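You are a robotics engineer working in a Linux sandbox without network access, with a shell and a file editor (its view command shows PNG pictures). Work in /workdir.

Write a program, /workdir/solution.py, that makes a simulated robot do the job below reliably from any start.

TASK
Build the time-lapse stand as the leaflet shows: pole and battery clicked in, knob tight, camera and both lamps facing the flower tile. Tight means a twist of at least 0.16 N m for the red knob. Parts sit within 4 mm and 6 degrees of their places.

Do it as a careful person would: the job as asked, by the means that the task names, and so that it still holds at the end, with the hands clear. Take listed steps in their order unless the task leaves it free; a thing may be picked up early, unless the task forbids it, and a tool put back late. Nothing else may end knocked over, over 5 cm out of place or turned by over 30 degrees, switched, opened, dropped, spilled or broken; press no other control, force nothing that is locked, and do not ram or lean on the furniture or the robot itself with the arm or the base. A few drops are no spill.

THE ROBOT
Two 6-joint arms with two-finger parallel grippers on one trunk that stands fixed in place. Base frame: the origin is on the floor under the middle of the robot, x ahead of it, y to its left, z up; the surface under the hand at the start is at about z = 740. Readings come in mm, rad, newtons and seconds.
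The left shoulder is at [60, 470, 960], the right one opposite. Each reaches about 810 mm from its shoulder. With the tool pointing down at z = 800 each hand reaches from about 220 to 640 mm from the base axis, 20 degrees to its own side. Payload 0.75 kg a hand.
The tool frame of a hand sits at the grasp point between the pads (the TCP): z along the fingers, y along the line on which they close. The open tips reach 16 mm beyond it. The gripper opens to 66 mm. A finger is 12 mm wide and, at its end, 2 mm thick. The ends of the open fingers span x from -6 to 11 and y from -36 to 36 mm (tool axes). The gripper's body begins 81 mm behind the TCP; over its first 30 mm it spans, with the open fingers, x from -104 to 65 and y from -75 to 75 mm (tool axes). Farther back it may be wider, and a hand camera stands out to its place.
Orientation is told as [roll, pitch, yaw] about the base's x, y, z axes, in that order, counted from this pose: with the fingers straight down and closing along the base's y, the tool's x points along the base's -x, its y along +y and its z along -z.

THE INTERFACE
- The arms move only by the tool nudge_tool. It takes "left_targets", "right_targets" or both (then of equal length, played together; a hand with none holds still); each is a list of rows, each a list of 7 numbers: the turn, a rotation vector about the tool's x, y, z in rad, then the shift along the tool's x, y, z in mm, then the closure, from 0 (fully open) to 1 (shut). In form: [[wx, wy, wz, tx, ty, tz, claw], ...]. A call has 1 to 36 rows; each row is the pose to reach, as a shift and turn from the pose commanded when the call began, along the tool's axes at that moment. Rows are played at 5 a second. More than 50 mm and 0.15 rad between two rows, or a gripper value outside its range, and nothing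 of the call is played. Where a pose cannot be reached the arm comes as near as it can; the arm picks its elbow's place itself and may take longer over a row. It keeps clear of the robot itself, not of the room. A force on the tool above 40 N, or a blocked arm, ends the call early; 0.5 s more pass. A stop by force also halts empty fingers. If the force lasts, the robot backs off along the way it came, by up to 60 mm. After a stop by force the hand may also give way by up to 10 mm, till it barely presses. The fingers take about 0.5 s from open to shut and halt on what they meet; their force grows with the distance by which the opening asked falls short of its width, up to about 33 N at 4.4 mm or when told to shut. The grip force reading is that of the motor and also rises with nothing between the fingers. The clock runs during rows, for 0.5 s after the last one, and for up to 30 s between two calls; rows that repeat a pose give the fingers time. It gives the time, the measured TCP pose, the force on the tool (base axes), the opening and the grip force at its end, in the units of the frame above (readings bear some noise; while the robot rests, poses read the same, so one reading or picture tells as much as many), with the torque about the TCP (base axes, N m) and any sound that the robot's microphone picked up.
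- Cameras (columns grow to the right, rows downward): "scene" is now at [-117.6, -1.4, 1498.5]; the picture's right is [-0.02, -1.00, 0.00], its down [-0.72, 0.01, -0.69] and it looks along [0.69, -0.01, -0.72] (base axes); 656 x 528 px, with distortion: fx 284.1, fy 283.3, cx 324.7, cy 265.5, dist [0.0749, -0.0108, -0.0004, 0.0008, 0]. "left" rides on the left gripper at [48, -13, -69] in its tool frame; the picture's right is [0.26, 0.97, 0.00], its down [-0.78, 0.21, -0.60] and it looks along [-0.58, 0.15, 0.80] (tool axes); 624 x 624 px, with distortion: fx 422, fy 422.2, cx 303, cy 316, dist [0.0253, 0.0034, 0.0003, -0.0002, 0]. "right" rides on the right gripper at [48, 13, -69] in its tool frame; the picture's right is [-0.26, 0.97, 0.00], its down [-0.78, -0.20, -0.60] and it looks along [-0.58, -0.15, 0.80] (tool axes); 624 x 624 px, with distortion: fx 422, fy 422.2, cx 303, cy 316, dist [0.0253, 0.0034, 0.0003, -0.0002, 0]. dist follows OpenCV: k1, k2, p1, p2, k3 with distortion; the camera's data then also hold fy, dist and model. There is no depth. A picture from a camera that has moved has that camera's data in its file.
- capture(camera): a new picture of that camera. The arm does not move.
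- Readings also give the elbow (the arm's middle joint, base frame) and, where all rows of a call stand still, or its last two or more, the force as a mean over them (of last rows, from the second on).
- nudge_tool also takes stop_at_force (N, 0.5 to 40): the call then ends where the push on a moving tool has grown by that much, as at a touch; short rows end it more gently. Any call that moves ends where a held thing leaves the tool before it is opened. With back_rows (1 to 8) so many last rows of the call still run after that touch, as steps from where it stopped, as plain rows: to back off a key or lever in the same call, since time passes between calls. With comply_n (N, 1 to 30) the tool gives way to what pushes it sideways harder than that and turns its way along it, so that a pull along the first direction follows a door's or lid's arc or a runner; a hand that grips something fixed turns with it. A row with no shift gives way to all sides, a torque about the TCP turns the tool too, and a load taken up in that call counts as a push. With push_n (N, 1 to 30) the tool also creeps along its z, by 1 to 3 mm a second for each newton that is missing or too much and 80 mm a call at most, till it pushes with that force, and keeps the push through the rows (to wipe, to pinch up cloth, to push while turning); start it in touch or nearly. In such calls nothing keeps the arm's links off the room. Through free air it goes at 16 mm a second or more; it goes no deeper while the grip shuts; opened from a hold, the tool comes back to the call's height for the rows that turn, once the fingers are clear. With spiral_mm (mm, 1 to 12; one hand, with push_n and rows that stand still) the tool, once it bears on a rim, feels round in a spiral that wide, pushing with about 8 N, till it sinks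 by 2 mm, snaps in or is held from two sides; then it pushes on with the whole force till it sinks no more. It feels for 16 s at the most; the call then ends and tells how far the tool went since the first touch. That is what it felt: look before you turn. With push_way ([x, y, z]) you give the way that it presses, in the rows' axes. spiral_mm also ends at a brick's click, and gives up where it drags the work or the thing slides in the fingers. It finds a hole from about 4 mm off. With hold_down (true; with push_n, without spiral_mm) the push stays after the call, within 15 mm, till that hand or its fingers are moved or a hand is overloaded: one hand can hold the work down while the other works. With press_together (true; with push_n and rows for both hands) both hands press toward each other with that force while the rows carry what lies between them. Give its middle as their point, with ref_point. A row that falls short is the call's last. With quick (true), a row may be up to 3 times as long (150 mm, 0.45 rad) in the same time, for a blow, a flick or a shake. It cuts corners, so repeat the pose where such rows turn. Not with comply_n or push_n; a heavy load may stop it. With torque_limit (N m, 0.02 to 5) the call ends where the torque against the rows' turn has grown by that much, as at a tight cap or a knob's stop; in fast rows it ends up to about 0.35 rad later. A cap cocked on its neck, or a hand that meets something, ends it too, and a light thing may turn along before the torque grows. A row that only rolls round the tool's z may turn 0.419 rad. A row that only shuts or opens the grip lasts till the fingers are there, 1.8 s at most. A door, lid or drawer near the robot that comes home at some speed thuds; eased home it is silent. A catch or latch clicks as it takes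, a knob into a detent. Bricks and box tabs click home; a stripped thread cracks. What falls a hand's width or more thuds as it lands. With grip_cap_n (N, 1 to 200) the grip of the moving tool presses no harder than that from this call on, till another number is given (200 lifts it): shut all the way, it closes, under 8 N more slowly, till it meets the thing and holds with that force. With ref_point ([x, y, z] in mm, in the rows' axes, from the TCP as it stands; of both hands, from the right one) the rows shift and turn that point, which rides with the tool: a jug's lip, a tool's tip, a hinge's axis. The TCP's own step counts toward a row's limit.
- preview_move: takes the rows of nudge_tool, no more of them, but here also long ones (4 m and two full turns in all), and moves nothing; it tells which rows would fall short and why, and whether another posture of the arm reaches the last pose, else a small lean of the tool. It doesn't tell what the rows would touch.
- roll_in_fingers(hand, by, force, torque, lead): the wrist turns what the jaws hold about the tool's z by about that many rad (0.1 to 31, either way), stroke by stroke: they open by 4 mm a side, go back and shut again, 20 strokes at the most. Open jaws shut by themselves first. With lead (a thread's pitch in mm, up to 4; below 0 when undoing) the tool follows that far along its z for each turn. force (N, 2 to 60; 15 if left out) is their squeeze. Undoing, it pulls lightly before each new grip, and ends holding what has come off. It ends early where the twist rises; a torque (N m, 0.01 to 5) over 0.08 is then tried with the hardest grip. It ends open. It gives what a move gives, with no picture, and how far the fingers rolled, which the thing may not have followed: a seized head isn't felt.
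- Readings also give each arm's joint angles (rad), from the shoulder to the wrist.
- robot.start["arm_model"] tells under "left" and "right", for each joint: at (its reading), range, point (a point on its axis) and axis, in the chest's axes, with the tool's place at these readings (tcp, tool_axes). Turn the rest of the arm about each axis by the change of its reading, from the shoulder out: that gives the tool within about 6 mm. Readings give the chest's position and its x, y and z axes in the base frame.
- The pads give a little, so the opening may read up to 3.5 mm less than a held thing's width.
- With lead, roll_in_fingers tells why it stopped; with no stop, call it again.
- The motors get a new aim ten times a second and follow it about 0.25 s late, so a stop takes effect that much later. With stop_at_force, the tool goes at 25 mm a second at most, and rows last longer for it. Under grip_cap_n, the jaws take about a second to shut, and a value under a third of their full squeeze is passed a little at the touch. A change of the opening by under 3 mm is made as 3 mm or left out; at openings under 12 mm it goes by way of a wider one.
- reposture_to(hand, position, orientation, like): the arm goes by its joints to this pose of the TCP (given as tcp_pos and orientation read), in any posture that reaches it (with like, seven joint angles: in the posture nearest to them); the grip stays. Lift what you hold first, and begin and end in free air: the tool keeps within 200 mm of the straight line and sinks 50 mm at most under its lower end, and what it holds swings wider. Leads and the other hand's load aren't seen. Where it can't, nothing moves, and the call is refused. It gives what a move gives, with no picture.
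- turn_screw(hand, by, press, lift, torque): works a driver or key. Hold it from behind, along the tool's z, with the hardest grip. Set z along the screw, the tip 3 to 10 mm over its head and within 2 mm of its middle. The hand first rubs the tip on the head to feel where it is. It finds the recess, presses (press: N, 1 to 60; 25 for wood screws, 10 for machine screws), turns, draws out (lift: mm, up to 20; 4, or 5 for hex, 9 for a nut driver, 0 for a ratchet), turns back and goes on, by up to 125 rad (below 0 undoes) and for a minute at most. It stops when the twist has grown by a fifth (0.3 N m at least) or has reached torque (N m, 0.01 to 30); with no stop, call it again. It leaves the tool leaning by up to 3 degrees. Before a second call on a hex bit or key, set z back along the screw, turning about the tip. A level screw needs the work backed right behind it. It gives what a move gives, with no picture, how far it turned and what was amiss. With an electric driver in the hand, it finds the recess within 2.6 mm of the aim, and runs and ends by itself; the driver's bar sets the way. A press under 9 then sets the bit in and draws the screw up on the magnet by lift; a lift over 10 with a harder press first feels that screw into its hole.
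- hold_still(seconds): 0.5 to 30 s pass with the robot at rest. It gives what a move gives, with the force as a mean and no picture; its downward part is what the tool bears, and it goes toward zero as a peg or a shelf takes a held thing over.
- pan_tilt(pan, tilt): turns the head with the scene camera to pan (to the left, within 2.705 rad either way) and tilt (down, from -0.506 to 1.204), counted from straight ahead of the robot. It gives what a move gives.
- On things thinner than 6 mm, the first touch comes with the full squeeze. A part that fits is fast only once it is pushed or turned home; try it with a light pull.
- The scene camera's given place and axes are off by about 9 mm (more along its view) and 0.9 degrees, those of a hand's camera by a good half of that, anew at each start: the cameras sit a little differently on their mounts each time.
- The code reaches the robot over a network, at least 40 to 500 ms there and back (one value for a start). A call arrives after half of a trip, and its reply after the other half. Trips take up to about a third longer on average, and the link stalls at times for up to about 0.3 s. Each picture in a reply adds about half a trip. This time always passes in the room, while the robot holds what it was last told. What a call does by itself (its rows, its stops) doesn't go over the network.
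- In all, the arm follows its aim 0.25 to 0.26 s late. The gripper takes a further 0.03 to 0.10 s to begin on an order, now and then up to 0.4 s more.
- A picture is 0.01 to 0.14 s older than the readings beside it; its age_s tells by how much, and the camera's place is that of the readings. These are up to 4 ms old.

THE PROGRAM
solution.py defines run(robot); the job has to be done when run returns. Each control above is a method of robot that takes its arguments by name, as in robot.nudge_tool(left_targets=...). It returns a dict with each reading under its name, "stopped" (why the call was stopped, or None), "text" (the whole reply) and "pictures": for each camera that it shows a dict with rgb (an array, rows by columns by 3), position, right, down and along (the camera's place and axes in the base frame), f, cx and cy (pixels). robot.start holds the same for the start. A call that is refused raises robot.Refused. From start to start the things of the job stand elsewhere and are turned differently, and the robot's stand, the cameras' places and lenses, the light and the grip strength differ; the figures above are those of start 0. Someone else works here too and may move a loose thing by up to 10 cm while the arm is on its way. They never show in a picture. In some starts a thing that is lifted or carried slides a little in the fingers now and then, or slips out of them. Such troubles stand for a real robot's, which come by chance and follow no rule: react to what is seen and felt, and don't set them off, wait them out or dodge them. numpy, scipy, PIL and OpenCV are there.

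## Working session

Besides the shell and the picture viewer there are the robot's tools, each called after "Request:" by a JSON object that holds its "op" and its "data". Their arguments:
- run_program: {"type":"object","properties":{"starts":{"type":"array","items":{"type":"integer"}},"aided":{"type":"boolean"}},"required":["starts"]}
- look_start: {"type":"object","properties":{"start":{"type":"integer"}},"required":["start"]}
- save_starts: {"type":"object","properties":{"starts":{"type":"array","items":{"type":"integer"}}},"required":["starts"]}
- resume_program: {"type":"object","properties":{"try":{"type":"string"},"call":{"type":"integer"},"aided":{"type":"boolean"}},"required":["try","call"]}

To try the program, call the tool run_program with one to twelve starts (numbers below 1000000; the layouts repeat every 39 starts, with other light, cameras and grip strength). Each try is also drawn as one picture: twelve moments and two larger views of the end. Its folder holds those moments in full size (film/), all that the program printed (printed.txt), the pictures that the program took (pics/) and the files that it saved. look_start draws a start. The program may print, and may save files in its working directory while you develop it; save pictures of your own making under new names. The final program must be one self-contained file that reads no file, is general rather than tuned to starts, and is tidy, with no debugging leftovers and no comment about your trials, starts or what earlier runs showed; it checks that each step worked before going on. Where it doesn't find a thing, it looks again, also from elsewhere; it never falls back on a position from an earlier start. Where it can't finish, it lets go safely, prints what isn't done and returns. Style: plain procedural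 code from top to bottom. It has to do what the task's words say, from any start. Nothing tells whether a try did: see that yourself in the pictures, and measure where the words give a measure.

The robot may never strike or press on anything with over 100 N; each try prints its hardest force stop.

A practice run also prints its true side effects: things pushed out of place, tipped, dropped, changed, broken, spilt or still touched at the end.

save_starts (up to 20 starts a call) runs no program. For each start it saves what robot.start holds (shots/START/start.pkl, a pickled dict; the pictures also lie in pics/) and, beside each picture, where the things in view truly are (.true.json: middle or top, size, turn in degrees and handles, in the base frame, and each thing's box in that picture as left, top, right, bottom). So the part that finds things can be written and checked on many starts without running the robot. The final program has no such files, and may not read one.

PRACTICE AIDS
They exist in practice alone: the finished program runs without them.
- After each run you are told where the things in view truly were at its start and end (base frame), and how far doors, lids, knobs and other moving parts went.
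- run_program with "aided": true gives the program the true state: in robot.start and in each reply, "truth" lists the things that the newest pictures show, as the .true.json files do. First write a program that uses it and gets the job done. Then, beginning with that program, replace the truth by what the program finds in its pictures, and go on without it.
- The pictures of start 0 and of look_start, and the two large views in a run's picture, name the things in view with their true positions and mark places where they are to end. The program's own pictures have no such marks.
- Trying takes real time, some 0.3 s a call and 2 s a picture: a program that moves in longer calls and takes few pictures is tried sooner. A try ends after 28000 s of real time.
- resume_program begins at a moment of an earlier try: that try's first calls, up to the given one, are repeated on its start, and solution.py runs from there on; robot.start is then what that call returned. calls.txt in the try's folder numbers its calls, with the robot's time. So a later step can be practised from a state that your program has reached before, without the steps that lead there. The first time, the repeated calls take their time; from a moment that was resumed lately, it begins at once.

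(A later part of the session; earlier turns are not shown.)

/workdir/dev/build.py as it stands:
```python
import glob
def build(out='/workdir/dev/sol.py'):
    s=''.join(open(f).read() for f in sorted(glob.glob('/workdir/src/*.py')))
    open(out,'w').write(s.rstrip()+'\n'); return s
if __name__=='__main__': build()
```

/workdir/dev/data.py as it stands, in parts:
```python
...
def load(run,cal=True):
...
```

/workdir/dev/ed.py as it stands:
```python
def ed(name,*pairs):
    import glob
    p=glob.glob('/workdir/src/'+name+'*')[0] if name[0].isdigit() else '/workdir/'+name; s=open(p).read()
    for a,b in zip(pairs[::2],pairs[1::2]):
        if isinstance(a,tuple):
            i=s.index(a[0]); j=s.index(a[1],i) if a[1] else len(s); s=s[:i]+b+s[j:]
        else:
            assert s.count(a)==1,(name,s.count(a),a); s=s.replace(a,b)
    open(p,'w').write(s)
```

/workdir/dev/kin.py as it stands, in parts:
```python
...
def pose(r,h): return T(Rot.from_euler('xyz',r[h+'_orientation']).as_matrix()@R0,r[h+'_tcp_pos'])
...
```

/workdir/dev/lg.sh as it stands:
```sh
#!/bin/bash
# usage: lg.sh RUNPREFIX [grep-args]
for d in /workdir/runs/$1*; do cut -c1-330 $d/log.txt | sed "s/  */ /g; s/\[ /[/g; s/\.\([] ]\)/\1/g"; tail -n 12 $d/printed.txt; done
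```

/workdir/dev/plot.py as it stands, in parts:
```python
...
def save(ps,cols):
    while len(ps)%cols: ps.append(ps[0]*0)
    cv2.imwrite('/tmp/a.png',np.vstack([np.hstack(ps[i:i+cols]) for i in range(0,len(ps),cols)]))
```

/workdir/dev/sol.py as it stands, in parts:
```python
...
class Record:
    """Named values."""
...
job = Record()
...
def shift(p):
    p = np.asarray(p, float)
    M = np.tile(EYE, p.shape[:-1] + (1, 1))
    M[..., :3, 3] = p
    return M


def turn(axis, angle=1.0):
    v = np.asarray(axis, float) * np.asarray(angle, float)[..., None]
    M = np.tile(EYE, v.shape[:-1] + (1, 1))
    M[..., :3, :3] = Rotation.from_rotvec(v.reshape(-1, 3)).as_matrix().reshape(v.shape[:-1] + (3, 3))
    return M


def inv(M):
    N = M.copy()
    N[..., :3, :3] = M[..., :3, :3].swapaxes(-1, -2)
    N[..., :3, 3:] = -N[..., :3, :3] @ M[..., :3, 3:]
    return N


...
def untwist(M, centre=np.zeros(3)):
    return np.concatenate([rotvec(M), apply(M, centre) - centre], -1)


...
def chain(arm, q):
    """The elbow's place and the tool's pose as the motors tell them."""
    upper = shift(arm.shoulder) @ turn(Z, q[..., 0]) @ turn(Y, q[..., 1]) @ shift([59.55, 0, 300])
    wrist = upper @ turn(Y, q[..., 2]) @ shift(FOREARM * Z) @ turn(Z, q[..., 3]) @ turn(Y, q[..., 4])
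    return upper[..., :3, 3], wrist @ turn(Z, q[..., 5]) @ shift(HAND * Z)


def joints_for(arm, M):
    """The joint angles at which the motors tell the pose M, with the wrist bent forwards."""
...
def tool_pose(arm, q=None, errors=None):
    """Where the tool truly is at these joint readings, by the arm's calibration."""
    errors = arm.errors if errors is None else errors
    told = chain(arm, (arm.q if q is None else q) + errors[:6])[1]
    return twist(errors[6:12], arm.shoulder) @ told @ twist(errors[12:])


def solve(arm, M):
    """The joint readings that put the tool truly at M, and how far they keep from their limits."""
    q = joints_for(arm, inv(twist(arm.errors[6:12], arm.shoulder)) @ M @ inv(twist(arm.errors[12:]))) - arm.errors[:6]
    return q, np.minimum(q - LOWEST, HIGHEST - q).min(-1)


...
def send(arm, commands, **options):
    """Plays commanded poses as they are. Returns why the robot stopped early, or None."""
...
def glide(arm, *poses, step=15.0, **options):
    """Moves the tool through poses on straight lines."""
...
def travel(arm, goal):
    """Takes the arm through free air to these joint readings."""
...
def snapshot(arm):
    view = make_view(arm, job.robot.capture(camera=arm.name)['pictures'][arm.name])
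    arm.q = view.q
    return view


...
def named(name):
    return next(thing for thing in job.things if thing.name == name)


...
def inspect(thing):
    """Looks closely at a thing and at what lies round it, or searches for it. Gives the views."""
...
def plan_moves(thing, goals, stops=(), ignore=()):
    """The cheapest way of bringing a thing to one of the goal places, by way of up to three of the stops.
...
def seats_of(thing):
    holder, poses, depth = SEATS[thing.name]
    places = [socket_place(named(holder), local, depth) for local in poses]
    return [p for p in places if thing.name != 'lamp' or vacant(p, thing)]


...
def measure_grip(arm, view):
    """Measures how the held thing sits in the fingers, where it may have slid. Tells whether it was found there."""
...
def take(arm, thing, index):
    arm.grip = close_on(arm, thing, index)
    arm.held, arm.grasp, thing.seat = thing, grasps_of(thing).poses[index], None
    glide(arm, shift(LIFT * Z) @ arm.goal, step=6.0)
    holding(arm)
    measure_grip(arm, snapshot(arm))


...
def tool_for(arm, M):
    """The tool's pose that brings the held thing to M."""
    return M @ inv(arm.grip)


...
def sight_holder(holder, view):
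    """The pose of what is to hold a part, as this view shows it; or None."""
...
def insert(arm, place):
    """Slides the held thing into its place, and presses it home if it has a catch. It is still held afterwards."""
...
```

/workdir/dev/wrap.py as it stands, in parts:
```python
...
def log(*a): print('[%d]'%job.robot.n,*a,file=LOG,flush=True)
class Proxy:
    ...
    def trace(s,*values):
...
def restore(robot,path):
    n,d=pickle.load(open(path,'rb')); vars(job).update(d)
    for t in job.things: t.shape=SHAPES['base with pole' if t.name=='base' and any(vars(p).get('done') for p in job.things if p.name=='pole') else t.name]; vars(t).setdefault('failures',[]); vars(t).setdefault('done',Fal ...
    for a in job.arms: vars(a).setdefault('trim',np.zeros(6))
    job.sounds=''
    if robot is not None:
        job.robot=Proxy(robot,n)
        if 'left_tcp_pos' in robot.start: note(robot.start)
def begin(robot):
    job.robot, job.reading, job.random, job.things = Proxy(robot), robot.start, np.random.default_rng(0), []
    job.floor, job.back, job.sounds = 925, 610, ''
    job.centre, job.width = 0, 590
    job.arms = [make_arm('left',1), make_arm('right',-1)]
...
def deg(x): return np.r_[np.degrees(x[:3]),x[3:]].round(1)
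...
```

```bash
cd /workdir; python -c "
import sys; sys.path.insert(0,'dev')
from sol import *
np.set_printoptions(precision=1,suppress=True,linewidth=180)
A=np.load('runs/049_start13/fr.npy')[7:35]; kind,q0,c,q=A[:,1],A[:,2:8],A[:,8:14],A[:,14:20]
arm=Record(shoulder=np.zeros(3)); T=lambda x:chain(arm,x)[1]
for i in range(1,len(A)):
    if kind[i]: print(int(kind[i]),(c[i]-c[i-1])*1e3,(q[i]-q0[i])*1e3,'pos cmd',(T(c[i])-T(c[i-1]))[:3,3],'got',(T(q[i])-T(q0[i]))[:3,3])
" | sed "s/  */ /g; s/\[ /[/g; s/\.\([] ]\)/\1/g"; python - <<'EOF'
import json
L=json.load(open('/workdir/runs/013_start1/log.json'))
print(type(L),len(L)); print(str(L[3])[:700])
EOF
```

```text
1 [35 35 35 35 35 -35] [32.3 1.9 44.8 31.2 16.8 -27.1] pos cmd [3.4 27.3 -27.4] got [2.7 25.3 -14.1]
2 [3 3 3 3 3 -3] [-0 5.7 -1.1 10.4 9 -3.3] pos cmd [0.2 2.4 -2.2] got [0 2.5 -2.3]
3 [1.5 1.5 1.5 1.5 1.5 -1.5] [4.1 1.9 2.2 -1.5 4.8 -1.7] pos cmd [0.1 1.2 -1.1] got [-0.2 2.2 -1.5]
4 [-50 -50 -50 -50 -50 50] [-49 -25.2 -39.2 -46.2 -41.6 37.5] pos cmd [-5.2 -38.8 39.4] got [-6.8 -36.2 23.8]
5 [-3 -3 -3 -3 -3 3] [-0.3 -2.8 -4.1 -4 -9.6 4.8] pos cmd [-0.5 -2.3 2.5] got [1.5 -2.3 2.8]
6 [45 45 45 45 45 -45] [41.8 16 39.3 41.6 32.3 -35.6] pos cmd [5.3 34.8 -35.9] got [5.9 31.6 -19.8]
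1 [35 -35 35 35 -35 35] [32.8 -4.9 27.3 23.6 -43.4 29.7] pos cmd [20.2 19.3 6.8] got [21 14.8 -7 ]
2 [3 -3 3 3 -3 3] [0.1 -3.1 3.5 8.2 -4.2 3.8] pos cmd [1.7 1.7 0.6] got [1.1 1.1 -0 ]
3 [1.5 -1.5 1.5 1.5 -1.5 1.5] [0.7 -0.8 0.6 -1.1 -0.4 2.4] pos cmd [0.8 0.9 0.3] got [0.2 0.2 0.4]
4 [-50 50 -50 -50 50 -50] [-50.5 17.9 -36.4 -36.8 38.7 -49 ] pos cmd [-29 -27.5 -9.8] got [-28.4 -25.2 3.9]
5 [-3 3 -3 -3 3 -3] [-0.3 -0.3 0.9 -1.9 -0.3 -0.3] pos cmd [-1.8 -1.6 -0.6] got [-0.4 -0.3 0.1]
6 [45 -45 45 45 -45 45] [47 -18.4 42.3 28 -37.4 43.9] pos cmd [26.3 24.5 8.7] got [25 23.2 -4.9]
1 [-35 35 35 -35 35 -35] [-33.2 38.5 33 -24.2 29 -42.4] pos cmd [-19.5 -4.2 -27.2] got [-16.7 -4.5 -27.1]
2 [-3 3 3 -3 3 -3] [-1.1 -0.6 5.6 -2.8 -1.1 -1.6] pos cmd [-1.8 -0.3 -2.2] got [-1.7 0.2 -1.8]
3 [-1.5 1.5 1.5 -1.5 1.5 -1.5] [-2.9 2.1 4.9 0.7 2.3 -5.4] pos cmd [-0.9 -0.1 -1.1] got [-1.7 0.2 -2.1]
4 [50 -50 -50 50 -50 50] [50.4 -31 -33.9 40.1 -54.7 48.4] pos cmd [27.6 6.3 39.2] got [23.6 7.4 25.9]
5 [3 -3 -3 3 -3 3] [3.2 0.2 -9.4 1.1 2 10.5] pos cmd [1.5 0.5 2.5] got [2.4 0.3 3.1]
6 [-45 45 45 -45 45 -45] [-46.9 24.9 31.9 -32.6 43.5 -54.3] pos cmd [-24.4 -6 -35.7] got [-20.5 -8.1 -22.7]
1 [-35 -35 -35 -35 35 -35] [-35.2 -8.3 -37.1 -34 34.2 -34.2] pos cmd [-13 -16.1 21.6] got [-11.6 -17.3 11.6]
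2 [-3 -3 -3 -3 3 -3] [-2.2 -5.4 -4.3 -7.5 4.2 -3.7] pos cmd [-1.2 -1.3 1.9] got [-1.6 -1.6 2.9]
3 [-1.5 -1.5 -1.5 -1.5 1.5 -1.5] [-0.2 -0.3 -0.7 -1.6 0.4 0.4] pos cmd [-0.6 -0.7 0.9] got [-0.2 -0.3 0.2]
4 [50 50 50 50 -50 50] [45.8 25.2 35.7 41.1 -44.1 41.1] pos cmd [18.4 23.2 -30.9] got [16.9 20.1 -18.4]
5 [3 3 3 3 -3 3] [-0 0.8 4.3 3.5 -6.3 7.5] pos cmd [1 1.5 -1.8] got [0.7 0.4 -1.5]
6 [-45 -45 -45 -45 45 -45] [-39.4 -12 -38.4 -35.3 48.4 -36.1] pos cmd [-16.2 -21.2 27.7] got [-14.5 -17.7 14.5]
<class 'dict'> 2Traceback (most recent call last):
  File "<stdin>", line 3, in <module>
KeyError: 3
```

```bash
cd /workdir; python - <<'EOF'
import json,sys; sys.path.insert(0,'dev')
import sol
from sol import *
np.set_printoptions(precision=1,suppress=True,linewidth=180)
L=json.load(open('/workdir/runs/013_start1/log.json'))
for k,v in L.items(): print(k,type(v),len(v),str(v[1] if isinstance(v,list) else v)[:600])
EOF
grep -n "joint angles" dev/*.py | grep -v sol.py | cut -c1-200
```

```text
log <class 'list'> 28 {'arm': 'left', 'tag': 'middle', 'pos': [416.9, 116.2, 1175.4]}
truth <class 'dict'> 12 {'stand base': [{'name': 'stand base', 'centre': [563.0, -59.0, 763.0], 'size': [250.0, 190.0, 46.0], 'yaw': -88.0, 'tilt': 0, 'foot_top_z': [740.0, 786.0]}], 'flower tile': [{'name': 'flower tile', 'centre': [539.0, -420.0, 753.0], 'size': [56.0, 56.0, 16.0], 'yaw': -53.0, 'tilt': 8, 'foot_top_z': [740.0, 767.0]}], 'camera boom': [{'name': 'camera boom', 'centre': [460.0, -323.0, 765.0], 'size': [67.0, 196.0, 38.0], 'yaw': -92.0, 'tilt': 0, 'foot_top_z': [746.0, 784.0]}], 'counterweight': [{'name': 'counterweight', 'centre': [425.0, 220.0, 756.0], 'size': [38.0, 38.0, 20.0], 'yaw': -66.0, 'ti
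dev/kin.py:35:def joints(r,h): return np.delete(np.array(r[h+'_joint angles'],float),2)
```

```bash
cd /workdir; cat > solution.py <<'EOF'
import sys; sys.path.insert(0,'/workdir/dev')
from wrap import *
def run(robot):
    begin(robot); arm=job.arms[0]; out=[]
    q,m=solve(arm,shift([480,60,990])@turn(Z,-0.6)@turn(Y,np.pi-0.5)); travel(arm,q)
    c=joints_for(arm,arm.command); s=np.array([1,1,-1,1,1,1])
    send(arm,chain(arm,np.linspace(c,c+s*.04,4)[1:])[1]); c=c+s*.04
    for k in range(28):
        c=c+s*(0.001 if k<14 else 0.004 if k<20 else -0.004); send(arm,chain(arm,c)[1][None])
        a=arm.q; j=np.delete(np.array(job.reading['left_joint angles']),2); F=arm.force
        out.append(np.r_[c,a,j,snapshot(arm).q,F])
    np.save('fr.npy',out); print(job.reading['text'][:600])
EOF
```

```text
(no output)
```

Request:
{"op": "run_program", "data": {"starts": [13]}}

```text
start 13: the program ran to its end; ended at 40 s after 58 calls; force stops 0; side effects: none; picture: runs/050_start13/film.png
truly, at the start (base frame, mm): stand base middle [592.0, 24.0, 763.0], turned 4.0 degrees; flower tile middle [420.0, -273.0, 754.0], turned -64.0 degrees; camera boom middle [531.0, -168.0, 765.0], turned -91.0 degrees; counterweight middle [457.0, 370.0, 756.0], turned -83.0 degrees; little camera middle [628.0, -296.0, 765.0], turned 102.0 degrees; little lamp middle [585.0, 218.0, 752.0], turned 56.0 degrees; little lamp middle [542.0, 285.0, 800.0], turned -83.0 degrees; orange battery middle [531.0, 380.0, 764.0], turned -83.0 degrees; square pole middle [611.0, 390.0, 833.0], turned -83.0 degrees; red knob middle [500.0, 178.0, 752.0], turned 66.0 degrees; boom and camera board middle [527.0, -220.0, 748.0], turned -91.0 degrees; pole and lamp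 board middle [547.0, 336.0, 750.0], turned -83.0 degrees
truly, at the end (base frame, mm): stand base middle [592.0, 24.0, 763.0], turned 4.0 degrees; flower tile middle [420.0, -273.0, 754.0], turned -64.0 degrees; camera boom middle [531.0, -168.0, 765.0], turned -91.0 degrees; counterweight middle [457.0, 370.0, 756.0], turned -83.0 degrees; little camera middle [628.0, -296.0, 765.0], turned 102.0 degrees; little lamp middle [585.0, 218.0, 752.0], turned 56.0 degrees; little lamp middle [542.0, 285.0, 800.0], turned -83.0 degrees; orange battery middle [531.0, 380.0, 764.0], turned -83.0 degrees; square pole middle [611.0, 390.0, 833.0], turned -83.0 degrees; red knob middle [500.0, 178.0, 752.0], turned 66.0 degrees; pole and lamp board middle [547.0, 336.0, 750.0], turned -83.0 degrees; boom and camera board middle [527.0, -220.0, 748.0], turned -91.0 degrees; camera stand leaflet middle [848.0, 54.0, 873.0], turned -90.0 degrees
time: 39.6
left_tcp_pos: [510.0, 82.8, 963.9]
left_orientation: [0.096, -0.44, -0.639]
left_wrist_force: [9.9, -9.2, 0.8]
left_moment: [0.22, 0.11, 0.03]
left_width: 66.0
left_gripper_force: 0.1
left_joint angles: [0.759, 0.574, 0.0, 1.115, -0.171, 1.031, 0.197]
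left_elbow: [215.1, 323.1, 1179.0]
right_tcp_pos: [323.6, -140.8, 1020.4]
right_orientation: [-0.013, 0.01, -0.003]
right_wrist_force: [-0.6, -0.6, -0.3]
right_moment: [0.0, 0.01, 0.02]
right_width: 66.0
right_gripper_force: 0.0
right_joint angles: [0.895, 0.227, 0.0, 1.405, 0.002, 1.525, 0.897]
right_elbow: [138.9, -372.1, 1238.9]
lef
```

```bash
cd /workdir; python -c "
import numpy as np
np.set_printoptions(precision=1,suppress=True,linewidth=200)
A=np.load('runs/050_start13/fr.npy'); print(A[0,:24].reshape(4,6).round(3).tolist())
B=(A-A[0])*1e3; B[:,6:12]+=(A[0,6:12]-A[0,18:24])*1e3
for b in B: print(int(round(b[0])),b[6:12].round(),b[12:18],b[18:24])
" | sed "s/  */ /g; s/\[ /[/g; s/\.\([] ]\)/\1/g"
```

```text
[[-0.765, 0.538, 1.135, 0.163, 1.014, -0.205], [-0.765, 0.529, 1.15, 0.156, 1.005, -0.205], [0.764, 0.529, 1.15, -0.155, 1.007, 0.204], [-0.764, 0.528, 1.152, 0.154, 1.005, -0.204]]
0 [-1 1 -2 2 0 -1] [0 0 0 0 0 0] [0 0 0 0 0 0]
1 [-1 6 -10 9 10 -2] [0 5 -10 -7 11 0] [-0 5.4 -9.1 5.9 10.4 -0 ]
2 [0 6 -10 8 9 2] [0 7 -10 -7 11 -2] [0.6 6.2 -10.5 6 11 2.5]
3 [0 9 -13 9 12 0] [0 7 -12 -7 11 -3] [1.2 7.9 -11.5 6.7 10.9 2.4]
4 [1 10 -14 7 13 3] [-1 10 -12 -7 11 -3] [2 9.6 -11.1 6.5 10.3 4 ]
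5 [2 11 -15 10 12 2] [-1 10 -14 -7 12 -5] [2.8 10.1 -13.4 6.5 11.6 5.5]
6 [5 14 -19 8 12 6] [-5 14 -19 -7 12 -9] [6 13.5 -18.2 6.6 12.7 7.9]
7 [5 14 -20 9 12 7] [-5 14 -21 -7 12 -9] [6 13.9 -18.9 6.7 12.9 9.2]
8 [7 15 -22 9 13 9] [-7 14 -21 -7 14 -10] [7.1 14.6 -20.1 6.2 13.9 11.1]
9 [6 16 -22 14 17 10] [-7 16 -21 -13 18 -10] [7 15.4 -21.4 12.5 18.2 10.8]
10 [6 17 -23 16 18 8] [-7 16 -21 -13 18 -10] [7.1 15.7 -21.9 12.5 18.4 10.9]
11 [8 17 -23 15 19 12] [-8 17 -23 -13 18 -14] [9.6 16.6 -21.7 12.4 17.9 13.7]
12 [9 18 -24 15 20 12] [-8 17 -23 -13 18 -14] [9.6 17.1 -22.7 12.4 18.2 13.7]
13 [10 20 -25 15 18 14] [-8 19 -24 -13 18 -16] [10.8 19.6 -23.3 12.5 18.7 15.2]
17 [13 24 -28 19 24 17] [-14 24 -28 -16 24 -19] [15.1 23.6 -26.6 16.2 24 19.9]
21 [18 29 -35 21 33 24] [-17 28 -33 -20 30 -24] [19 28.4 -33.3 19.9 31.7 24.8]
25 [23 35 -44 25 41 29] [-22 35 -45 -23 40 -31] [23.4 35.3 -44.9 23.2 41.7 31.1]
29 [28 37 -48 26 42 36] [-27 36 -45 -23 42 -36] [29.1 35.4 -44.6 23.8 41.4 36.2]
33 [31 43 -53 30 48 40] [-31 42 -50 -28 47 -40] [32.5 41.2 -48.5 27.9 45.9 40.6]
37 [33 49 -59 37 55 39] [-33 49 -57 -37 54 -40] [34 49 -59.4 36.2 57.4 39.9]
33 [33 50 -61 39 51 36] [-33 49 -59 -37 47 -38] [33.9 48.2 -57 36.4 47.6 38.7]
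29 [31 50 -60 38 49 35] [-31 49 -57 -37 47 -36] [31.6 48.6 -56 36 46.9 36.8]
25 [27 49 -56 31 45 32] [-26 49 -54 -30 44 -33] [27.9 48.5 -53.3 29.6 44 33.7]
21 [23 50 -54 29 41 28] [-20 49 -50 -30 37 -26] [23.1 48.7 -49.9 29.2 37.8 27.3]
17 [17 49 -46 32 36 19] [-17 49 -43 -30 33 -21] [18.1 46.9 -41.8 27.3 33.1 20.5]
13 [16 47 -36 20 28 17] [-15 47 -36 -20 28 -17] [16.6 47 -35.2 18.4 28.8 18 ]
9 [10 47 -36 19 27 11] [-10 47 -35 -18 26 -12] [10.4 46.1 -34.6 17.3 27.2 10.9]
5 [5 48 -39 17 27 5] [-5 45 -35 -16 24 -7] [5.6 45.9 -33.9 15.3 24.4 6.4]
```

```bash
cd /workdir; python - <<'EOF'
import sys; sys.path.insert(0,'/workdir/dev')
from ed import ed
ed('40',"""    if stopped:
        arm.goal = tool_pose(arm)
""","""    trace('travel', arm.name, ((arm.q - arm.aim) * 1e3).round().tolist(), arm.way.tolist(), (tool_pose(arm) - arm.goal)[:3, 3])
    if stopped:
        arm.goal = tool_pose(arm)
""")
EOF
python dev/build.py; cat > solution.py <<'EOF'
import sys; sys.path.insert(0,'/workdir/dev')
from wrap import *
def run(robot):
    restore(robot,'/workdir/runs/046_start5/ck_462.pkl')
    t=named('pole'); inspect(t); m=plan_moves(t,seats_of(t))[1][0]; arm=m.arm; place=m.place
    take(arm,t,m.grasp); up=shift(place.depth*Z); R=np.random.default_rng(0)
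    for rep in range(3):
        travel(arm,solve(arm,tool_for(arm,shift(25*Z)@place.holder.pose@up@place.local))[0])
        v=snapshot(arm); measure_grip(arm,v); rim=sight_holder(place.holder,v)@up@place.local
        at=lambda h,o=np.zeros(3):tool_for(arm,shift(h*Z+o)@rim)
        off=lambda:deg(untwist(inv(rim)@arm.held.pose))
        for k in range(9):
            glide(arm,at(16),at(9),learn=0.6); a=off()
            glide(arm,at(4),step=2.5,learn=0.5); b=off()
            if k==4:
                v=snapshot(arm); g=arm.grip; measure_grip(arm,v); r2=sight_holder(place.holder,v)@up@place.local; log('rim change',deg(untwist(inv(rim)@r2)))
            glide(arm,at(-5),step=1.5); c=off()
            log(a[3:],b[3:],c,arm.force)
        glide(arm,at(12),at(60),step=6.)
        travel(arm,solve(arm,shift([0,80,30])@arm.goal)[0])
EOF
```

```text
(no output)
```

Request:
{"op": "resume_program", "data": {"try": "046_start5", "call": 462}}

```text
start 5: the program ran to its end; ended at 986 s after 111 calls; force stops 1, the hardest at 40 N; side effects: rig pole is still touched; picture: runs/051_start5/film.png
truly, at the start (base frame, mm): stand base middle [473.0, -13.0, 763.0], turned 176.0 degrees; flower tile middle [288.0, -328.0, 754.0], turned 95.0 degrees; camera boom middle [408.0, -253.0, 765.0], turned -170.0 degrees; counterweight middle [343.0, 320.0, 756.0], turned -65.0 degrees; little camera middle [566.0, -363.0, 760.0], turned 69.0 degrees; little lamp middle [428.0, 344.0, 752.0], turned -43.0 degrees; little lamp middle [396.0, 200.0, 800.0], turned -90.0 degrees; orange battery middle [344.0, 260.0, 759.0], turned 9.0 degrees; square pole middle [478.0, 295.0, 833.0], turned -90.0 degrees; red knob middle [331.0, 183.0, 758.0],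 turned 78.0 degrees; boom and camera board middle [403.0, -285.0, 748.0], turned -88.0 degrees; pole and lamp board middle [408.0, 250.0, 750.0], turned -90.0 degrees
truly, at the end (base frame, mm): stand base middle [395.0, 7.0, 763.0], turned -173.0 degrees; flower tile middle [390.0, 47.0, 768.0], turned 7.0 degrees; camera boom middle [408.0, -253.0, 765.0], turned -170.0 degrees; counterweight middle [536.0, 460.0, 750.0], turned -77.0 degrees; little camera middle [566.0, -363.0, 760.0], turned 69.0 degrees; little lamp middle [295.0, 35.0, 814.0], turned 97.0 degrees; little lamp middle [485.0, 58.0, 814.0], turned -83.0 degrees; orange battery middle [325.0, -67.0, 778.0], turned 7.0 degrees; square pole middle [400.0, 25.0, 950.0], turned -83.0 degrees; red knob middle [283.0, 421.0, 752.0], turned -96.0 degrees; pole and lamp board middle [408.0, 250.0, 750.0], turned -90.0 degrees; camera stand leaflet middle [743.0, 109.0, 873.0], turned -87.0 degrees; boom and camera board middle [403.0, -285.0, 748.0], turned -88.0 degrees
```

```bash
cd /workdir; dev/lg.sh 051
```

```text
[463] travel left [-6.0, 12.0, 4.0, -4.0, 7.0, -1.0] [1.0, -1.0, 1.0, -1.0, 1.0, 1.0] [-3.3 -1 -6.5]
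[465] travel left [-0.0, -5.0, 39.0, 8.0, -21.0, -1.0] [1.0, 1.0, -1.0, -1.0, 1.0, 1.0] [-3.7 2.4 -8.5]
[467] travel left [-9.0, 5.0, 14.0, -0.0, -12.0, -8.0] [-1.0, 1.0, 1.0, -1.0, -1.0, 1.0] [-4.4 -2.5 -5.9]
[468] seen pole 0.96 74 [0 0.2 -0.5 0.4 0 0.6]
[475] closed left 26 25.4 [-0.2 -0 -0 -0.6 0 1.2]
[477] grip pole 0.77 63 [-0 -0.1 0.1 0.3 0.1 0.1]
[478] travel left [3.0, 23.0, -6.0, 9.0, 9.0, -6.0] [-1.0, 1.0, 1.0, -1.0, -1.0, 1.0] [0.6 2.3 -12.9]
[479] grip pole 0.86 62 [-0.1 0.2 -0.2 0.5 -0.6 -0.7]
[479] holder base 0.97 108 [0.2 0.1 0 -0.3 0.5 0.4]
[482] [-4.8 -1 -0.5] [-2.2 -1.3 -0.8] [0.2 -0.6 0.2 1.9 -0.3 -1.2] [-0.9 1.6 6.7]
[485] [-2.7 -2.2 0.9] [-3.4 -3.7 -0.3] [0.1 -0.2 0 2.4 0.3 -1.2] [-0.6 1.9 4.4]
[488] [1.2 1.2 9.9] [0.5 1.4 4 ] [0.1 0 0.2 0.6 0.2 -1.1] [1.1 -0.9 5.8]
[491] [-2.8 -3 7.6] [-1.2 -0.1 4.1] [0 -0.3 0.3 1.6 0.4 -1.5] [-3.3 4.5 5.3]
[494] grip pole 0.94 64 [0.1 -3.3 0.1 0.7 0.4 -0.5]
[494] holder base 0.95 106 [0 -0 0 -0.1 0.3 0.4]
[494] rim change [0.1 -0.1 -0.1 -0.4 -0.4 0.2]
[495] [1.6 1.7 8 ] [-0.3 -0.1 2.2] [0 0.2 -0.3 -0.1 -1.2 -5.1] [4.2 -4 0.6]
[498] [2.2 -0.4 12.9] [0.2 -0.3 4.3] [-0.1 -0.4 0.3 1.8 0.6 -0.7] [-1.2 1.2 7.7]
[501] [-1.8 -0.2 6.7] [-0.1 0.5 6.2] [0.1 -0.4 0.1 1.3 1.3 -0.2] [-5.1 6.1 6.4]
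[504] [2.9 2 9 ] [-0.8 0.5 3 ] [-0 -0.1 0.1 -0.8 -0.3 -1.9] [1.2 -0.7 2 ]
[507] [0.1 1.3 7 ] [-1.2 -1 4.6] [-0.2 0.3 -0.1 -2.1 -1.2 -5.1] [-1.2 3.4 0.8]
[509] travel left [-2.0, 21.0, 3.0, 11.0, 1.0, -3.0] [1.0, -1.0, 1.0, -1.0, 0.2712836828878675, 1.0] [-0.9 1.2 -13.7]
[510] travel left [-1.0, 8.0, 25.0, 0.0, -4.0, 0.0] [-1.0, 1.0, -1.0, 1.0, -1.0, -1.0] [-4.5 5.1 -14.3]
[511] grip pole 0.91 68 [0 1.9 0.1 -3.1 0.1 3.5]
[511] holder base 0.97 99 [0.1 0 -0 -0 0.4 0.5]
[514] [-6.5 -1.5 -0.8] [-5.5 -1.1 -0.7] [-0 -0.6 0.2 3.1 -0.8 -2 ] [-1.9 3.1 7.5]
[517] [-1.5 -1.9 1.4] [-0.4 0.1 0.6] [0.1 -0.3 0.1 2.2 -0.6 -2.2] [1.7 0 4.3]
[520] [0.2 -1.9 9 ] [0.6 0.4 6.1] [-0.1 -0.5 0.3 3.4 -0.4 -2.3] [0.6 -0.7 4.8]
[523] [0.6 -0.8 7.4] [1.7 -0.3 4.1] [-0.2 -0.3 0.1 2.2 -0.5 -2.4] [0.2 -0.4 3.8]
[526] grip pole 0.94 69 [0 -5.6 -0 1.3 0 -0.7]
[526] holder base 0.8 120 [0 0 -0 -0.1 0.2 0.3]
[526] rim change [-0 -0.1 0.1 -0.1 0.1 0.1]
[527] [-0.6 -0.5 6.3] [0.6 0.4 6.1] [-0.3 -0.2 -0.1 1.3 -0.2 -1.6] [6.9 -7.7 -3 ]
[530] [-1.6 0.9 6.8] [-2.1 1.9 4.8] [-0.2 -0 0.3 0.8 1.5 -0.6] [-5.2 5.7 4.7]
[533] [1.2 0.5 12.2] [0.2 -2 2.8] [-0.1 -0.5 -0.1 2 0.1 -1.3] [1 0.1 3.8]
[536] [0.9 -0.3 7.7] [0.8 0.4 7 ] [0.2 -0.7 0.3 2.3 1.6 -0.8] [0.9 0.1 5.5]
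[539] [-0.4 0.7 4.6] [-1.1 -1.8 2.9] [-0.3 0 0.2 -0.2 -0.5 -0.7] [-4.7 6.4 4.9]
[541] travel left [3.0, 21.0, 2.0, 13.0, 5.0, -5.0] [1.0, -1.0, 1.0, -1.0, 1.0, 1.0] [0.4 2.5 -13.5]
[542] travel left [-1.0, 24.0, -3.0, 15.0, 5.0, -11.0] [-1.0, 1.0, -1.0, 1.0, -1.0, -1.0] [-1.3 1.7 -15.2]
[543] grip pole 0.93 71 [0 -0.6 0 -0.3 -0.1 0.3]
[543] holder base 0.95 86 [-0.1 -0 0 0 -0.3 0 ]
[546] [-2.9 -1.1 -1.3] [-1.1 -1 -1.4] [-0.2 -0.4 -0 0.9 -1 -1.7] [2.5 -2.8 7.6]
[549] [-4.9 -3.6 2.4] [-3.7 -2.1 -0.9] [0.1 0.1 0.5 -0.6 0.9 -1.7] [0 0.6 3.8]
[552] [-0.4 -0.5 7.8] [0.1 0 6 ] [-0 -0.4 0.2 1.5 -0.2 -1.7] [-1 3.1 5 ]
[555] [0.8 1 8.8] [1.3 0.3 5.4] [0 -0.1 -0.1 1 0.7 -1.9] [-0.4 0.6 3.4]
[558] grip pole 0.93 73 [-0 -2.5 -0 0.8 0 -0.5]
[558] holder base 0.91 85 [-0 -0 -0 0.2 -0.1 0 ]
[558] rim change [0 0 -0 -0.3 0.3 0 ]
[559] [-0.9 -0.8 7.8] [-1.1 0.2 5 ] [0.2 -0.1 -0.2 0.9 0.2 -4.2] [1 0.9 1.9]
[562] [3.4 2.6 10.1] [-0.2 1.2 3.5] [0 -0.2 -0.1 0.2 -0.9 -3.6] [1.3 -0.8 1.9]
[565] [-1.5 -0.2 8.5] [-1.8 -1.1 2.9] [-0.3 0.4 0.1 -1.9 -0.6 -6.6] [-0.9 3 2 ]
[568] [-1 -0.5 8.4] [1 1.3 5.9] [0.2 -0.3 0.1 0.4 1.1 -0.4] [-2.8 4.8 6.1]
[571] [-0.2 -0.4 7.6] [0.2 0.8 5.4] [0.3 -0.5 0.3 1.7 1.4 -0.6] [0.3 0.4 5.3]
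[573] travel left [-0.0, 18.0, 9.0, 3.0, -2.0, 2.0] [1.0, -1.0, 1.0, -1.0, 1.0, 1.0] [-1.3 1.6 -13.5]
```

```bash
cd /workdir; ls; wc -l src/*; cat src/30_arms.py
```

```text
dev
pics
runs
shots
solution.py
src
start0
   111 src/10_geometry.py
   161 src/20_shapes.py
   194 src/30_arms.py
   144 src/40_paths.py
   214 src/50_vision.py
   277 src/60_finding.py
    50 src/62_calibrate.py
   139 src/64_survey.py
    89 src/66_tracking.py
   162 src/70_planning.py
    92 src/72_places.py
   238 src/80_handling.py
   123 src/85_walking.py
    83 src/87_screwing.py
    92 src/90_steps.py
    87 src/95_main.py
  2256 total
# ---------------------------------------------------------------- the arms

UPPER_ARM, UPPER_OFFSET, FOREARM, HAND = np.hypot(300, 59.55), np.arctan2(59.55, 300), 300.0, 199.7
LOWEST = np.array([-1.9, -1.2, UPPER_OFFSET + 0.3, -2.3, 0.25, -2.95])
HIGHEST = np.array([1.9, 1.17, 2.85, 2.3, 2.12, 2.95])
# Where friction leaves each joint, from its command, after it has moved down and up its range; what each mm of the
# wrist's reach adds to that; and the joints' stiffness.
LAG = np.array([[1, -14, 25, 4, 7, 3], [-1, -16, 1, -3, -1, -3]]) * 1e-3
LAG_PER_MM = np.array([[0, 78, -42, 0, 0, 0], [0, 24, -23, 0, 0, 0]]) * 1e-6
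STIFFNESS = np.array([80, 285, 320, 100, 107, 20]) * 1e3
# Spread of the joints' zero points, the shoulder's pose and the hand's pose.
CALIBRATION_SPREAD = np.r_[[0.012] * 3, [0.044] * 3, [0.005] * 3, 8, 5, 1.5, [0.005] * 3, [1.5] * 3]
OPEN = 66.0


def read_tool(name):
    turned = Rotation.from_euler('xyz', job.reading[name + '_orientation']).as_rotvec()
    return shift(job.reading[name + '_tcp_pos']) @ turn(turned) @ turn(Y, np.pi)


def camera_pose(picture):
    M = shift(picture['position'])
    M[:3, :3] = Rotation.from_matrix(np.array([picture['right'], picture['down'], picture['along']]).T).as_matrix()
    return M


def make_arm(name, side):
    arm = Record(name=name, side=side, shoulder=np.array([60, 470 * side, 960.0]), errors=np.zeros(18),
                          held=None, grip=None, claw=0.0, sightings=[], doubt=(0.05, 8.0))
    arm.mount = arm.camera = inv(read_tool(name)) @ camera_pose(job.reading['pictures'][name])
    take_reading(arm)
    start_afresh(arm)
    arm.rest = solve(arm, shift([250, 420 * side, 1080]) @ turn(Z, -0.25 * side) @ turn(Y, np.pi))[0]
    return arm


def chain(arm, q):
    """The elbow's place and the tool's pose as the motors tell them."""
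    upper = shift(arm.shoulder) @ turn(Z, q[..., 0]) @ turn(Y, q[..., 1]) @ shift([59.55, 0, 300])
    wrist = upper @ turn(Y, q[..., 2]) @ shift(FOREARM * Z) @ turn(Z, q[..., 3]) @ turn(Y, q[..., 4])
    return upper[..., :3, 3], wrist @ turn(Z, q[..., 5]) @ shift(HAND * Z)


def joints_for(arm, M):
    """The joint angles at which the motors tell the pose M, with the wrist bent forwards."""
    w = M[..., :3, 3] - HAND * M[..., :3, 2] - arm.shoulder
    waist = np.arctan2(w[..., 1], w[..., 0])
    bend = np.arccos(np.clip((norm(w) ** 2 - UPPER_ARM ** 2 - FOREARM ** 2) / (2 * UPPER_ARM * FOREARM), -1, 1))
    lean = (np.arctan2(norm(w[..., :2]), w[..., 2])
            - np.arctan2(FOREARM * np.sin(bend), UPPER_ARM + FOREARM * np.cos(bend)))
    W = turn(Y, -lean - bend) @ turn(Z, -waist) @ M
    return np.stack([waist, lean - UPPER_OFFSET, bend + UPPER_OFFSET, np.arctan2(W[..., 1, 2], W[..., 0, 2]),
                     tilt(W), np.arctan2(W[..., 2, 1], -W[..., 2, 0])], -1)


def tool_pose(arm, q=None, errors=None):
    """Where the tool truly is at these joint readings, by the arm's calibration."""
    errors = arm.errors if errors is None else errors
    told = chain(arm, (arm.q if q is None else q) + errors[:6])[1]
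    return twist(errors[6:12], arm.shoulder) @ told @ twist(errors[12:])


def solve(arm, M):
    """The joint readings that put the tool truly at M, and how far they keep from their limits."""
    q = joints_for(arm, inv(twist(arm.errors[6:12], arm.shoulder)) @ M @ inv(twist(arm.errors[12:]))) - arm.errors[:6]
    return q, np.minimum(q - LOWEST, HIGHEST - q).min(-1)


def take_reading(arm):
    arm.q = joints_for(arm, read_tool(arm.name))
    arm.opening = job.reading[arm.name + '_width']
    arm.force = np.array(job.reading[arm.name + '_wrist_force'])
    if arm.held is not None:
        arm.held.pose = tool_pose(arm) @ arm.grip
        if arm.opening < 5:
            arm.held.last, arm.held.pose, arm.held = arm.held.pose[:3, 3], None, None


def note(reading):
    job.reading = reading
    job.sounds += ' '.join(line for line in reading['text'].splitlines() if line.startswith('heard'))
    for arm in job.arms:
        take_reading(arm)


def send(arm, commands, **options):
    """Plays commanded poses as they are. Returns why the robot stopped early, or None."""
    for start in range(0, len(commands), 36):
        part = commands[start:start + 36]
        rows = np.c_[untwist(inv(arm.command) @ part), [arm.claw] * len(part)]
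        note(job.robot.nudge_tool(**{arm.name + '_targets': rows.tolist()}, **options))
        arm.command = part[-1]
        if job.reading['stopped']:
            start_afresh(arm)
            return job.reading['stopped']
    return None


def start_afresh(arm):
    """After a stop the robot takes the measured pose as the commanded one."""
    arm.command, arm.goal, arm.aim = read_tool(arm.name), tool_pose(arm), arm.q
    arm.way, arm.trim = np.zeros(6), np.zeros(6)


def commands_for(arm, q, way):
    """The poses to command so that the joints, moving this way, come to rest at q in spite of their friction."""
    reach = norm((apply(chain(arm, q)[1], -HAND * Z) - arm.shoulder)[..., :2])[..., None]
    down, up = (LAG[i] + reach * LAG_PER_MM[i] for i in (0, 1))
    return chain(arm, q + arm.trim - (down * (1 - way) + up * (1 + way)) / 2)[1]


def play(arm, path, step=35.0, learn=0.0, start=None, coasting=False, **options):
    """Moves through joint readings, at most step mm a row. In free air it can learn a share of its miss."""
    commands = [arm.command]
    start = arm.aim if start is None else start
    for goal in path:
        for count in range(1, 400):
            q = np.linspace(start, goal, count + 1)
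            ways = np.clip(arm.way + (q[1:] - start) / 0.002, -1, 1) * (not coasting)
            poses = commands_for(arm, q[1:], ways)
            moves = untwist(inv(np.r_[commands[-1][None], poses[:-1]]) @ poses)
            if (norm(moves[:, :3]).max() < 0.14 and norm(moves[:, 3:]).max() < 48 and np.abs(q[1] - q[0]).max() < 0.15
                    and norm(np.diff(chain(arm, q)[1][:, :3, 3], axis=0)).max() <= step):
                break
        commands += list(poses)
        start, arm.way = goal, ways[-1]
    arm.aim = start
    stopped = send(arm, np.array(commands[1:]), **options)
    if not stopped:
        arm.trim = np.clip(arm.trim + learn * (arm.aim - arm.q), -0.03, 0.03)
    return stopped


def glide(arm, *poses, step=15.0, **options):
    """Moves the tool through poses on straight lines."""
    line = []
    for start, M in zip((arm.goal, *poses), poses):
        x = untwist(M @ inv(start), start[:3, 3])
        line += list(between(start, M, int(max(norm(x[3:]) / step, norm(x[:3]) / (0.006 * step))) + 1))
    path, margin = solve(arm, np.array(line))
    if margin.min() < -0.15:
        raise Trouble('the %s arm cannot follow a straight line there' % arm.name)
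    arm.goal = poses[-1]
    if play(arm, path, step * 1.5, **options):
        raise Trouble('the %s arm was stopped: %s' % (arm.name, job.reading['stopped']))


def miss_at(arm, M, point):
    """The turn, and the shift of a point of the tool, that would bring the tool to M."""
    now = tool_pose(arm)
    return untwist(M @ inv(now), apply(now, point))


def settle(arm, M, across=0.8, upright=1.5, point=np.zeros(3), back=6 * Z, tries=6):
    """Comes to M, always from the same side, till a point of the tool is near its place. Gives the miss that is left."""
    for _ in range(tries):
        glide(arm, shift(back) @ M, M, learn=0.7)
        miss = miss_at(arm, M, point)
        if norm(miss[3:5]) < across and abs(miss[5]) < upright and norm(miss[:3]) < across / 70:
            break
    return miss


def set_opening(arm, opening, **options):
    arm.claw = float(np.clip(1 - opening / OPEN, 0, 1))
    return send(arm, arm.command[None], **options)


def relax(arm):
    """Makes the measured pose the commanded one, after a move that the robot has steered by itself."""
    start_afresh(arm)
    position, orientation, like = (job.reading[arm.name + key] for key in ('_tcp_pos', '_orientation', '_joint angles'))
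    note(job.robot.reposture_to(hand=arm.name, position=position, orientation=orientation, like=like))
    if job.reading['stopped']:
        start_afresh(arm)
    ease(arm)


def push_down(arm, force, seconds, **options):
    """Lets the tool sink till it pushes lightly, with this force."""
    send(arm, np.array([arm.command] * int(5 * seconds)), push_n=force, push_way=(-arm.command[2, :3]).tolist(),
         **options)


def bent_by(arm, q, force):
    """The joint angles to aim at so that the tool, held at q, pushes with this force."""
    levers = (chain(arm, q + 1e-5 * np.eye(6))[1] - chain(arm, q)[1])[:, :3, 3] / 1e-5
    return q + levers @ force / STIFFNESS


def ease(arm):
    """Takes the force off the tool where it stands."""
    arm.goal, arm.trim = tool_pose(arm), np.zeros(6)
    play(arm, [arm.q], 10.0, coasting=True)
```

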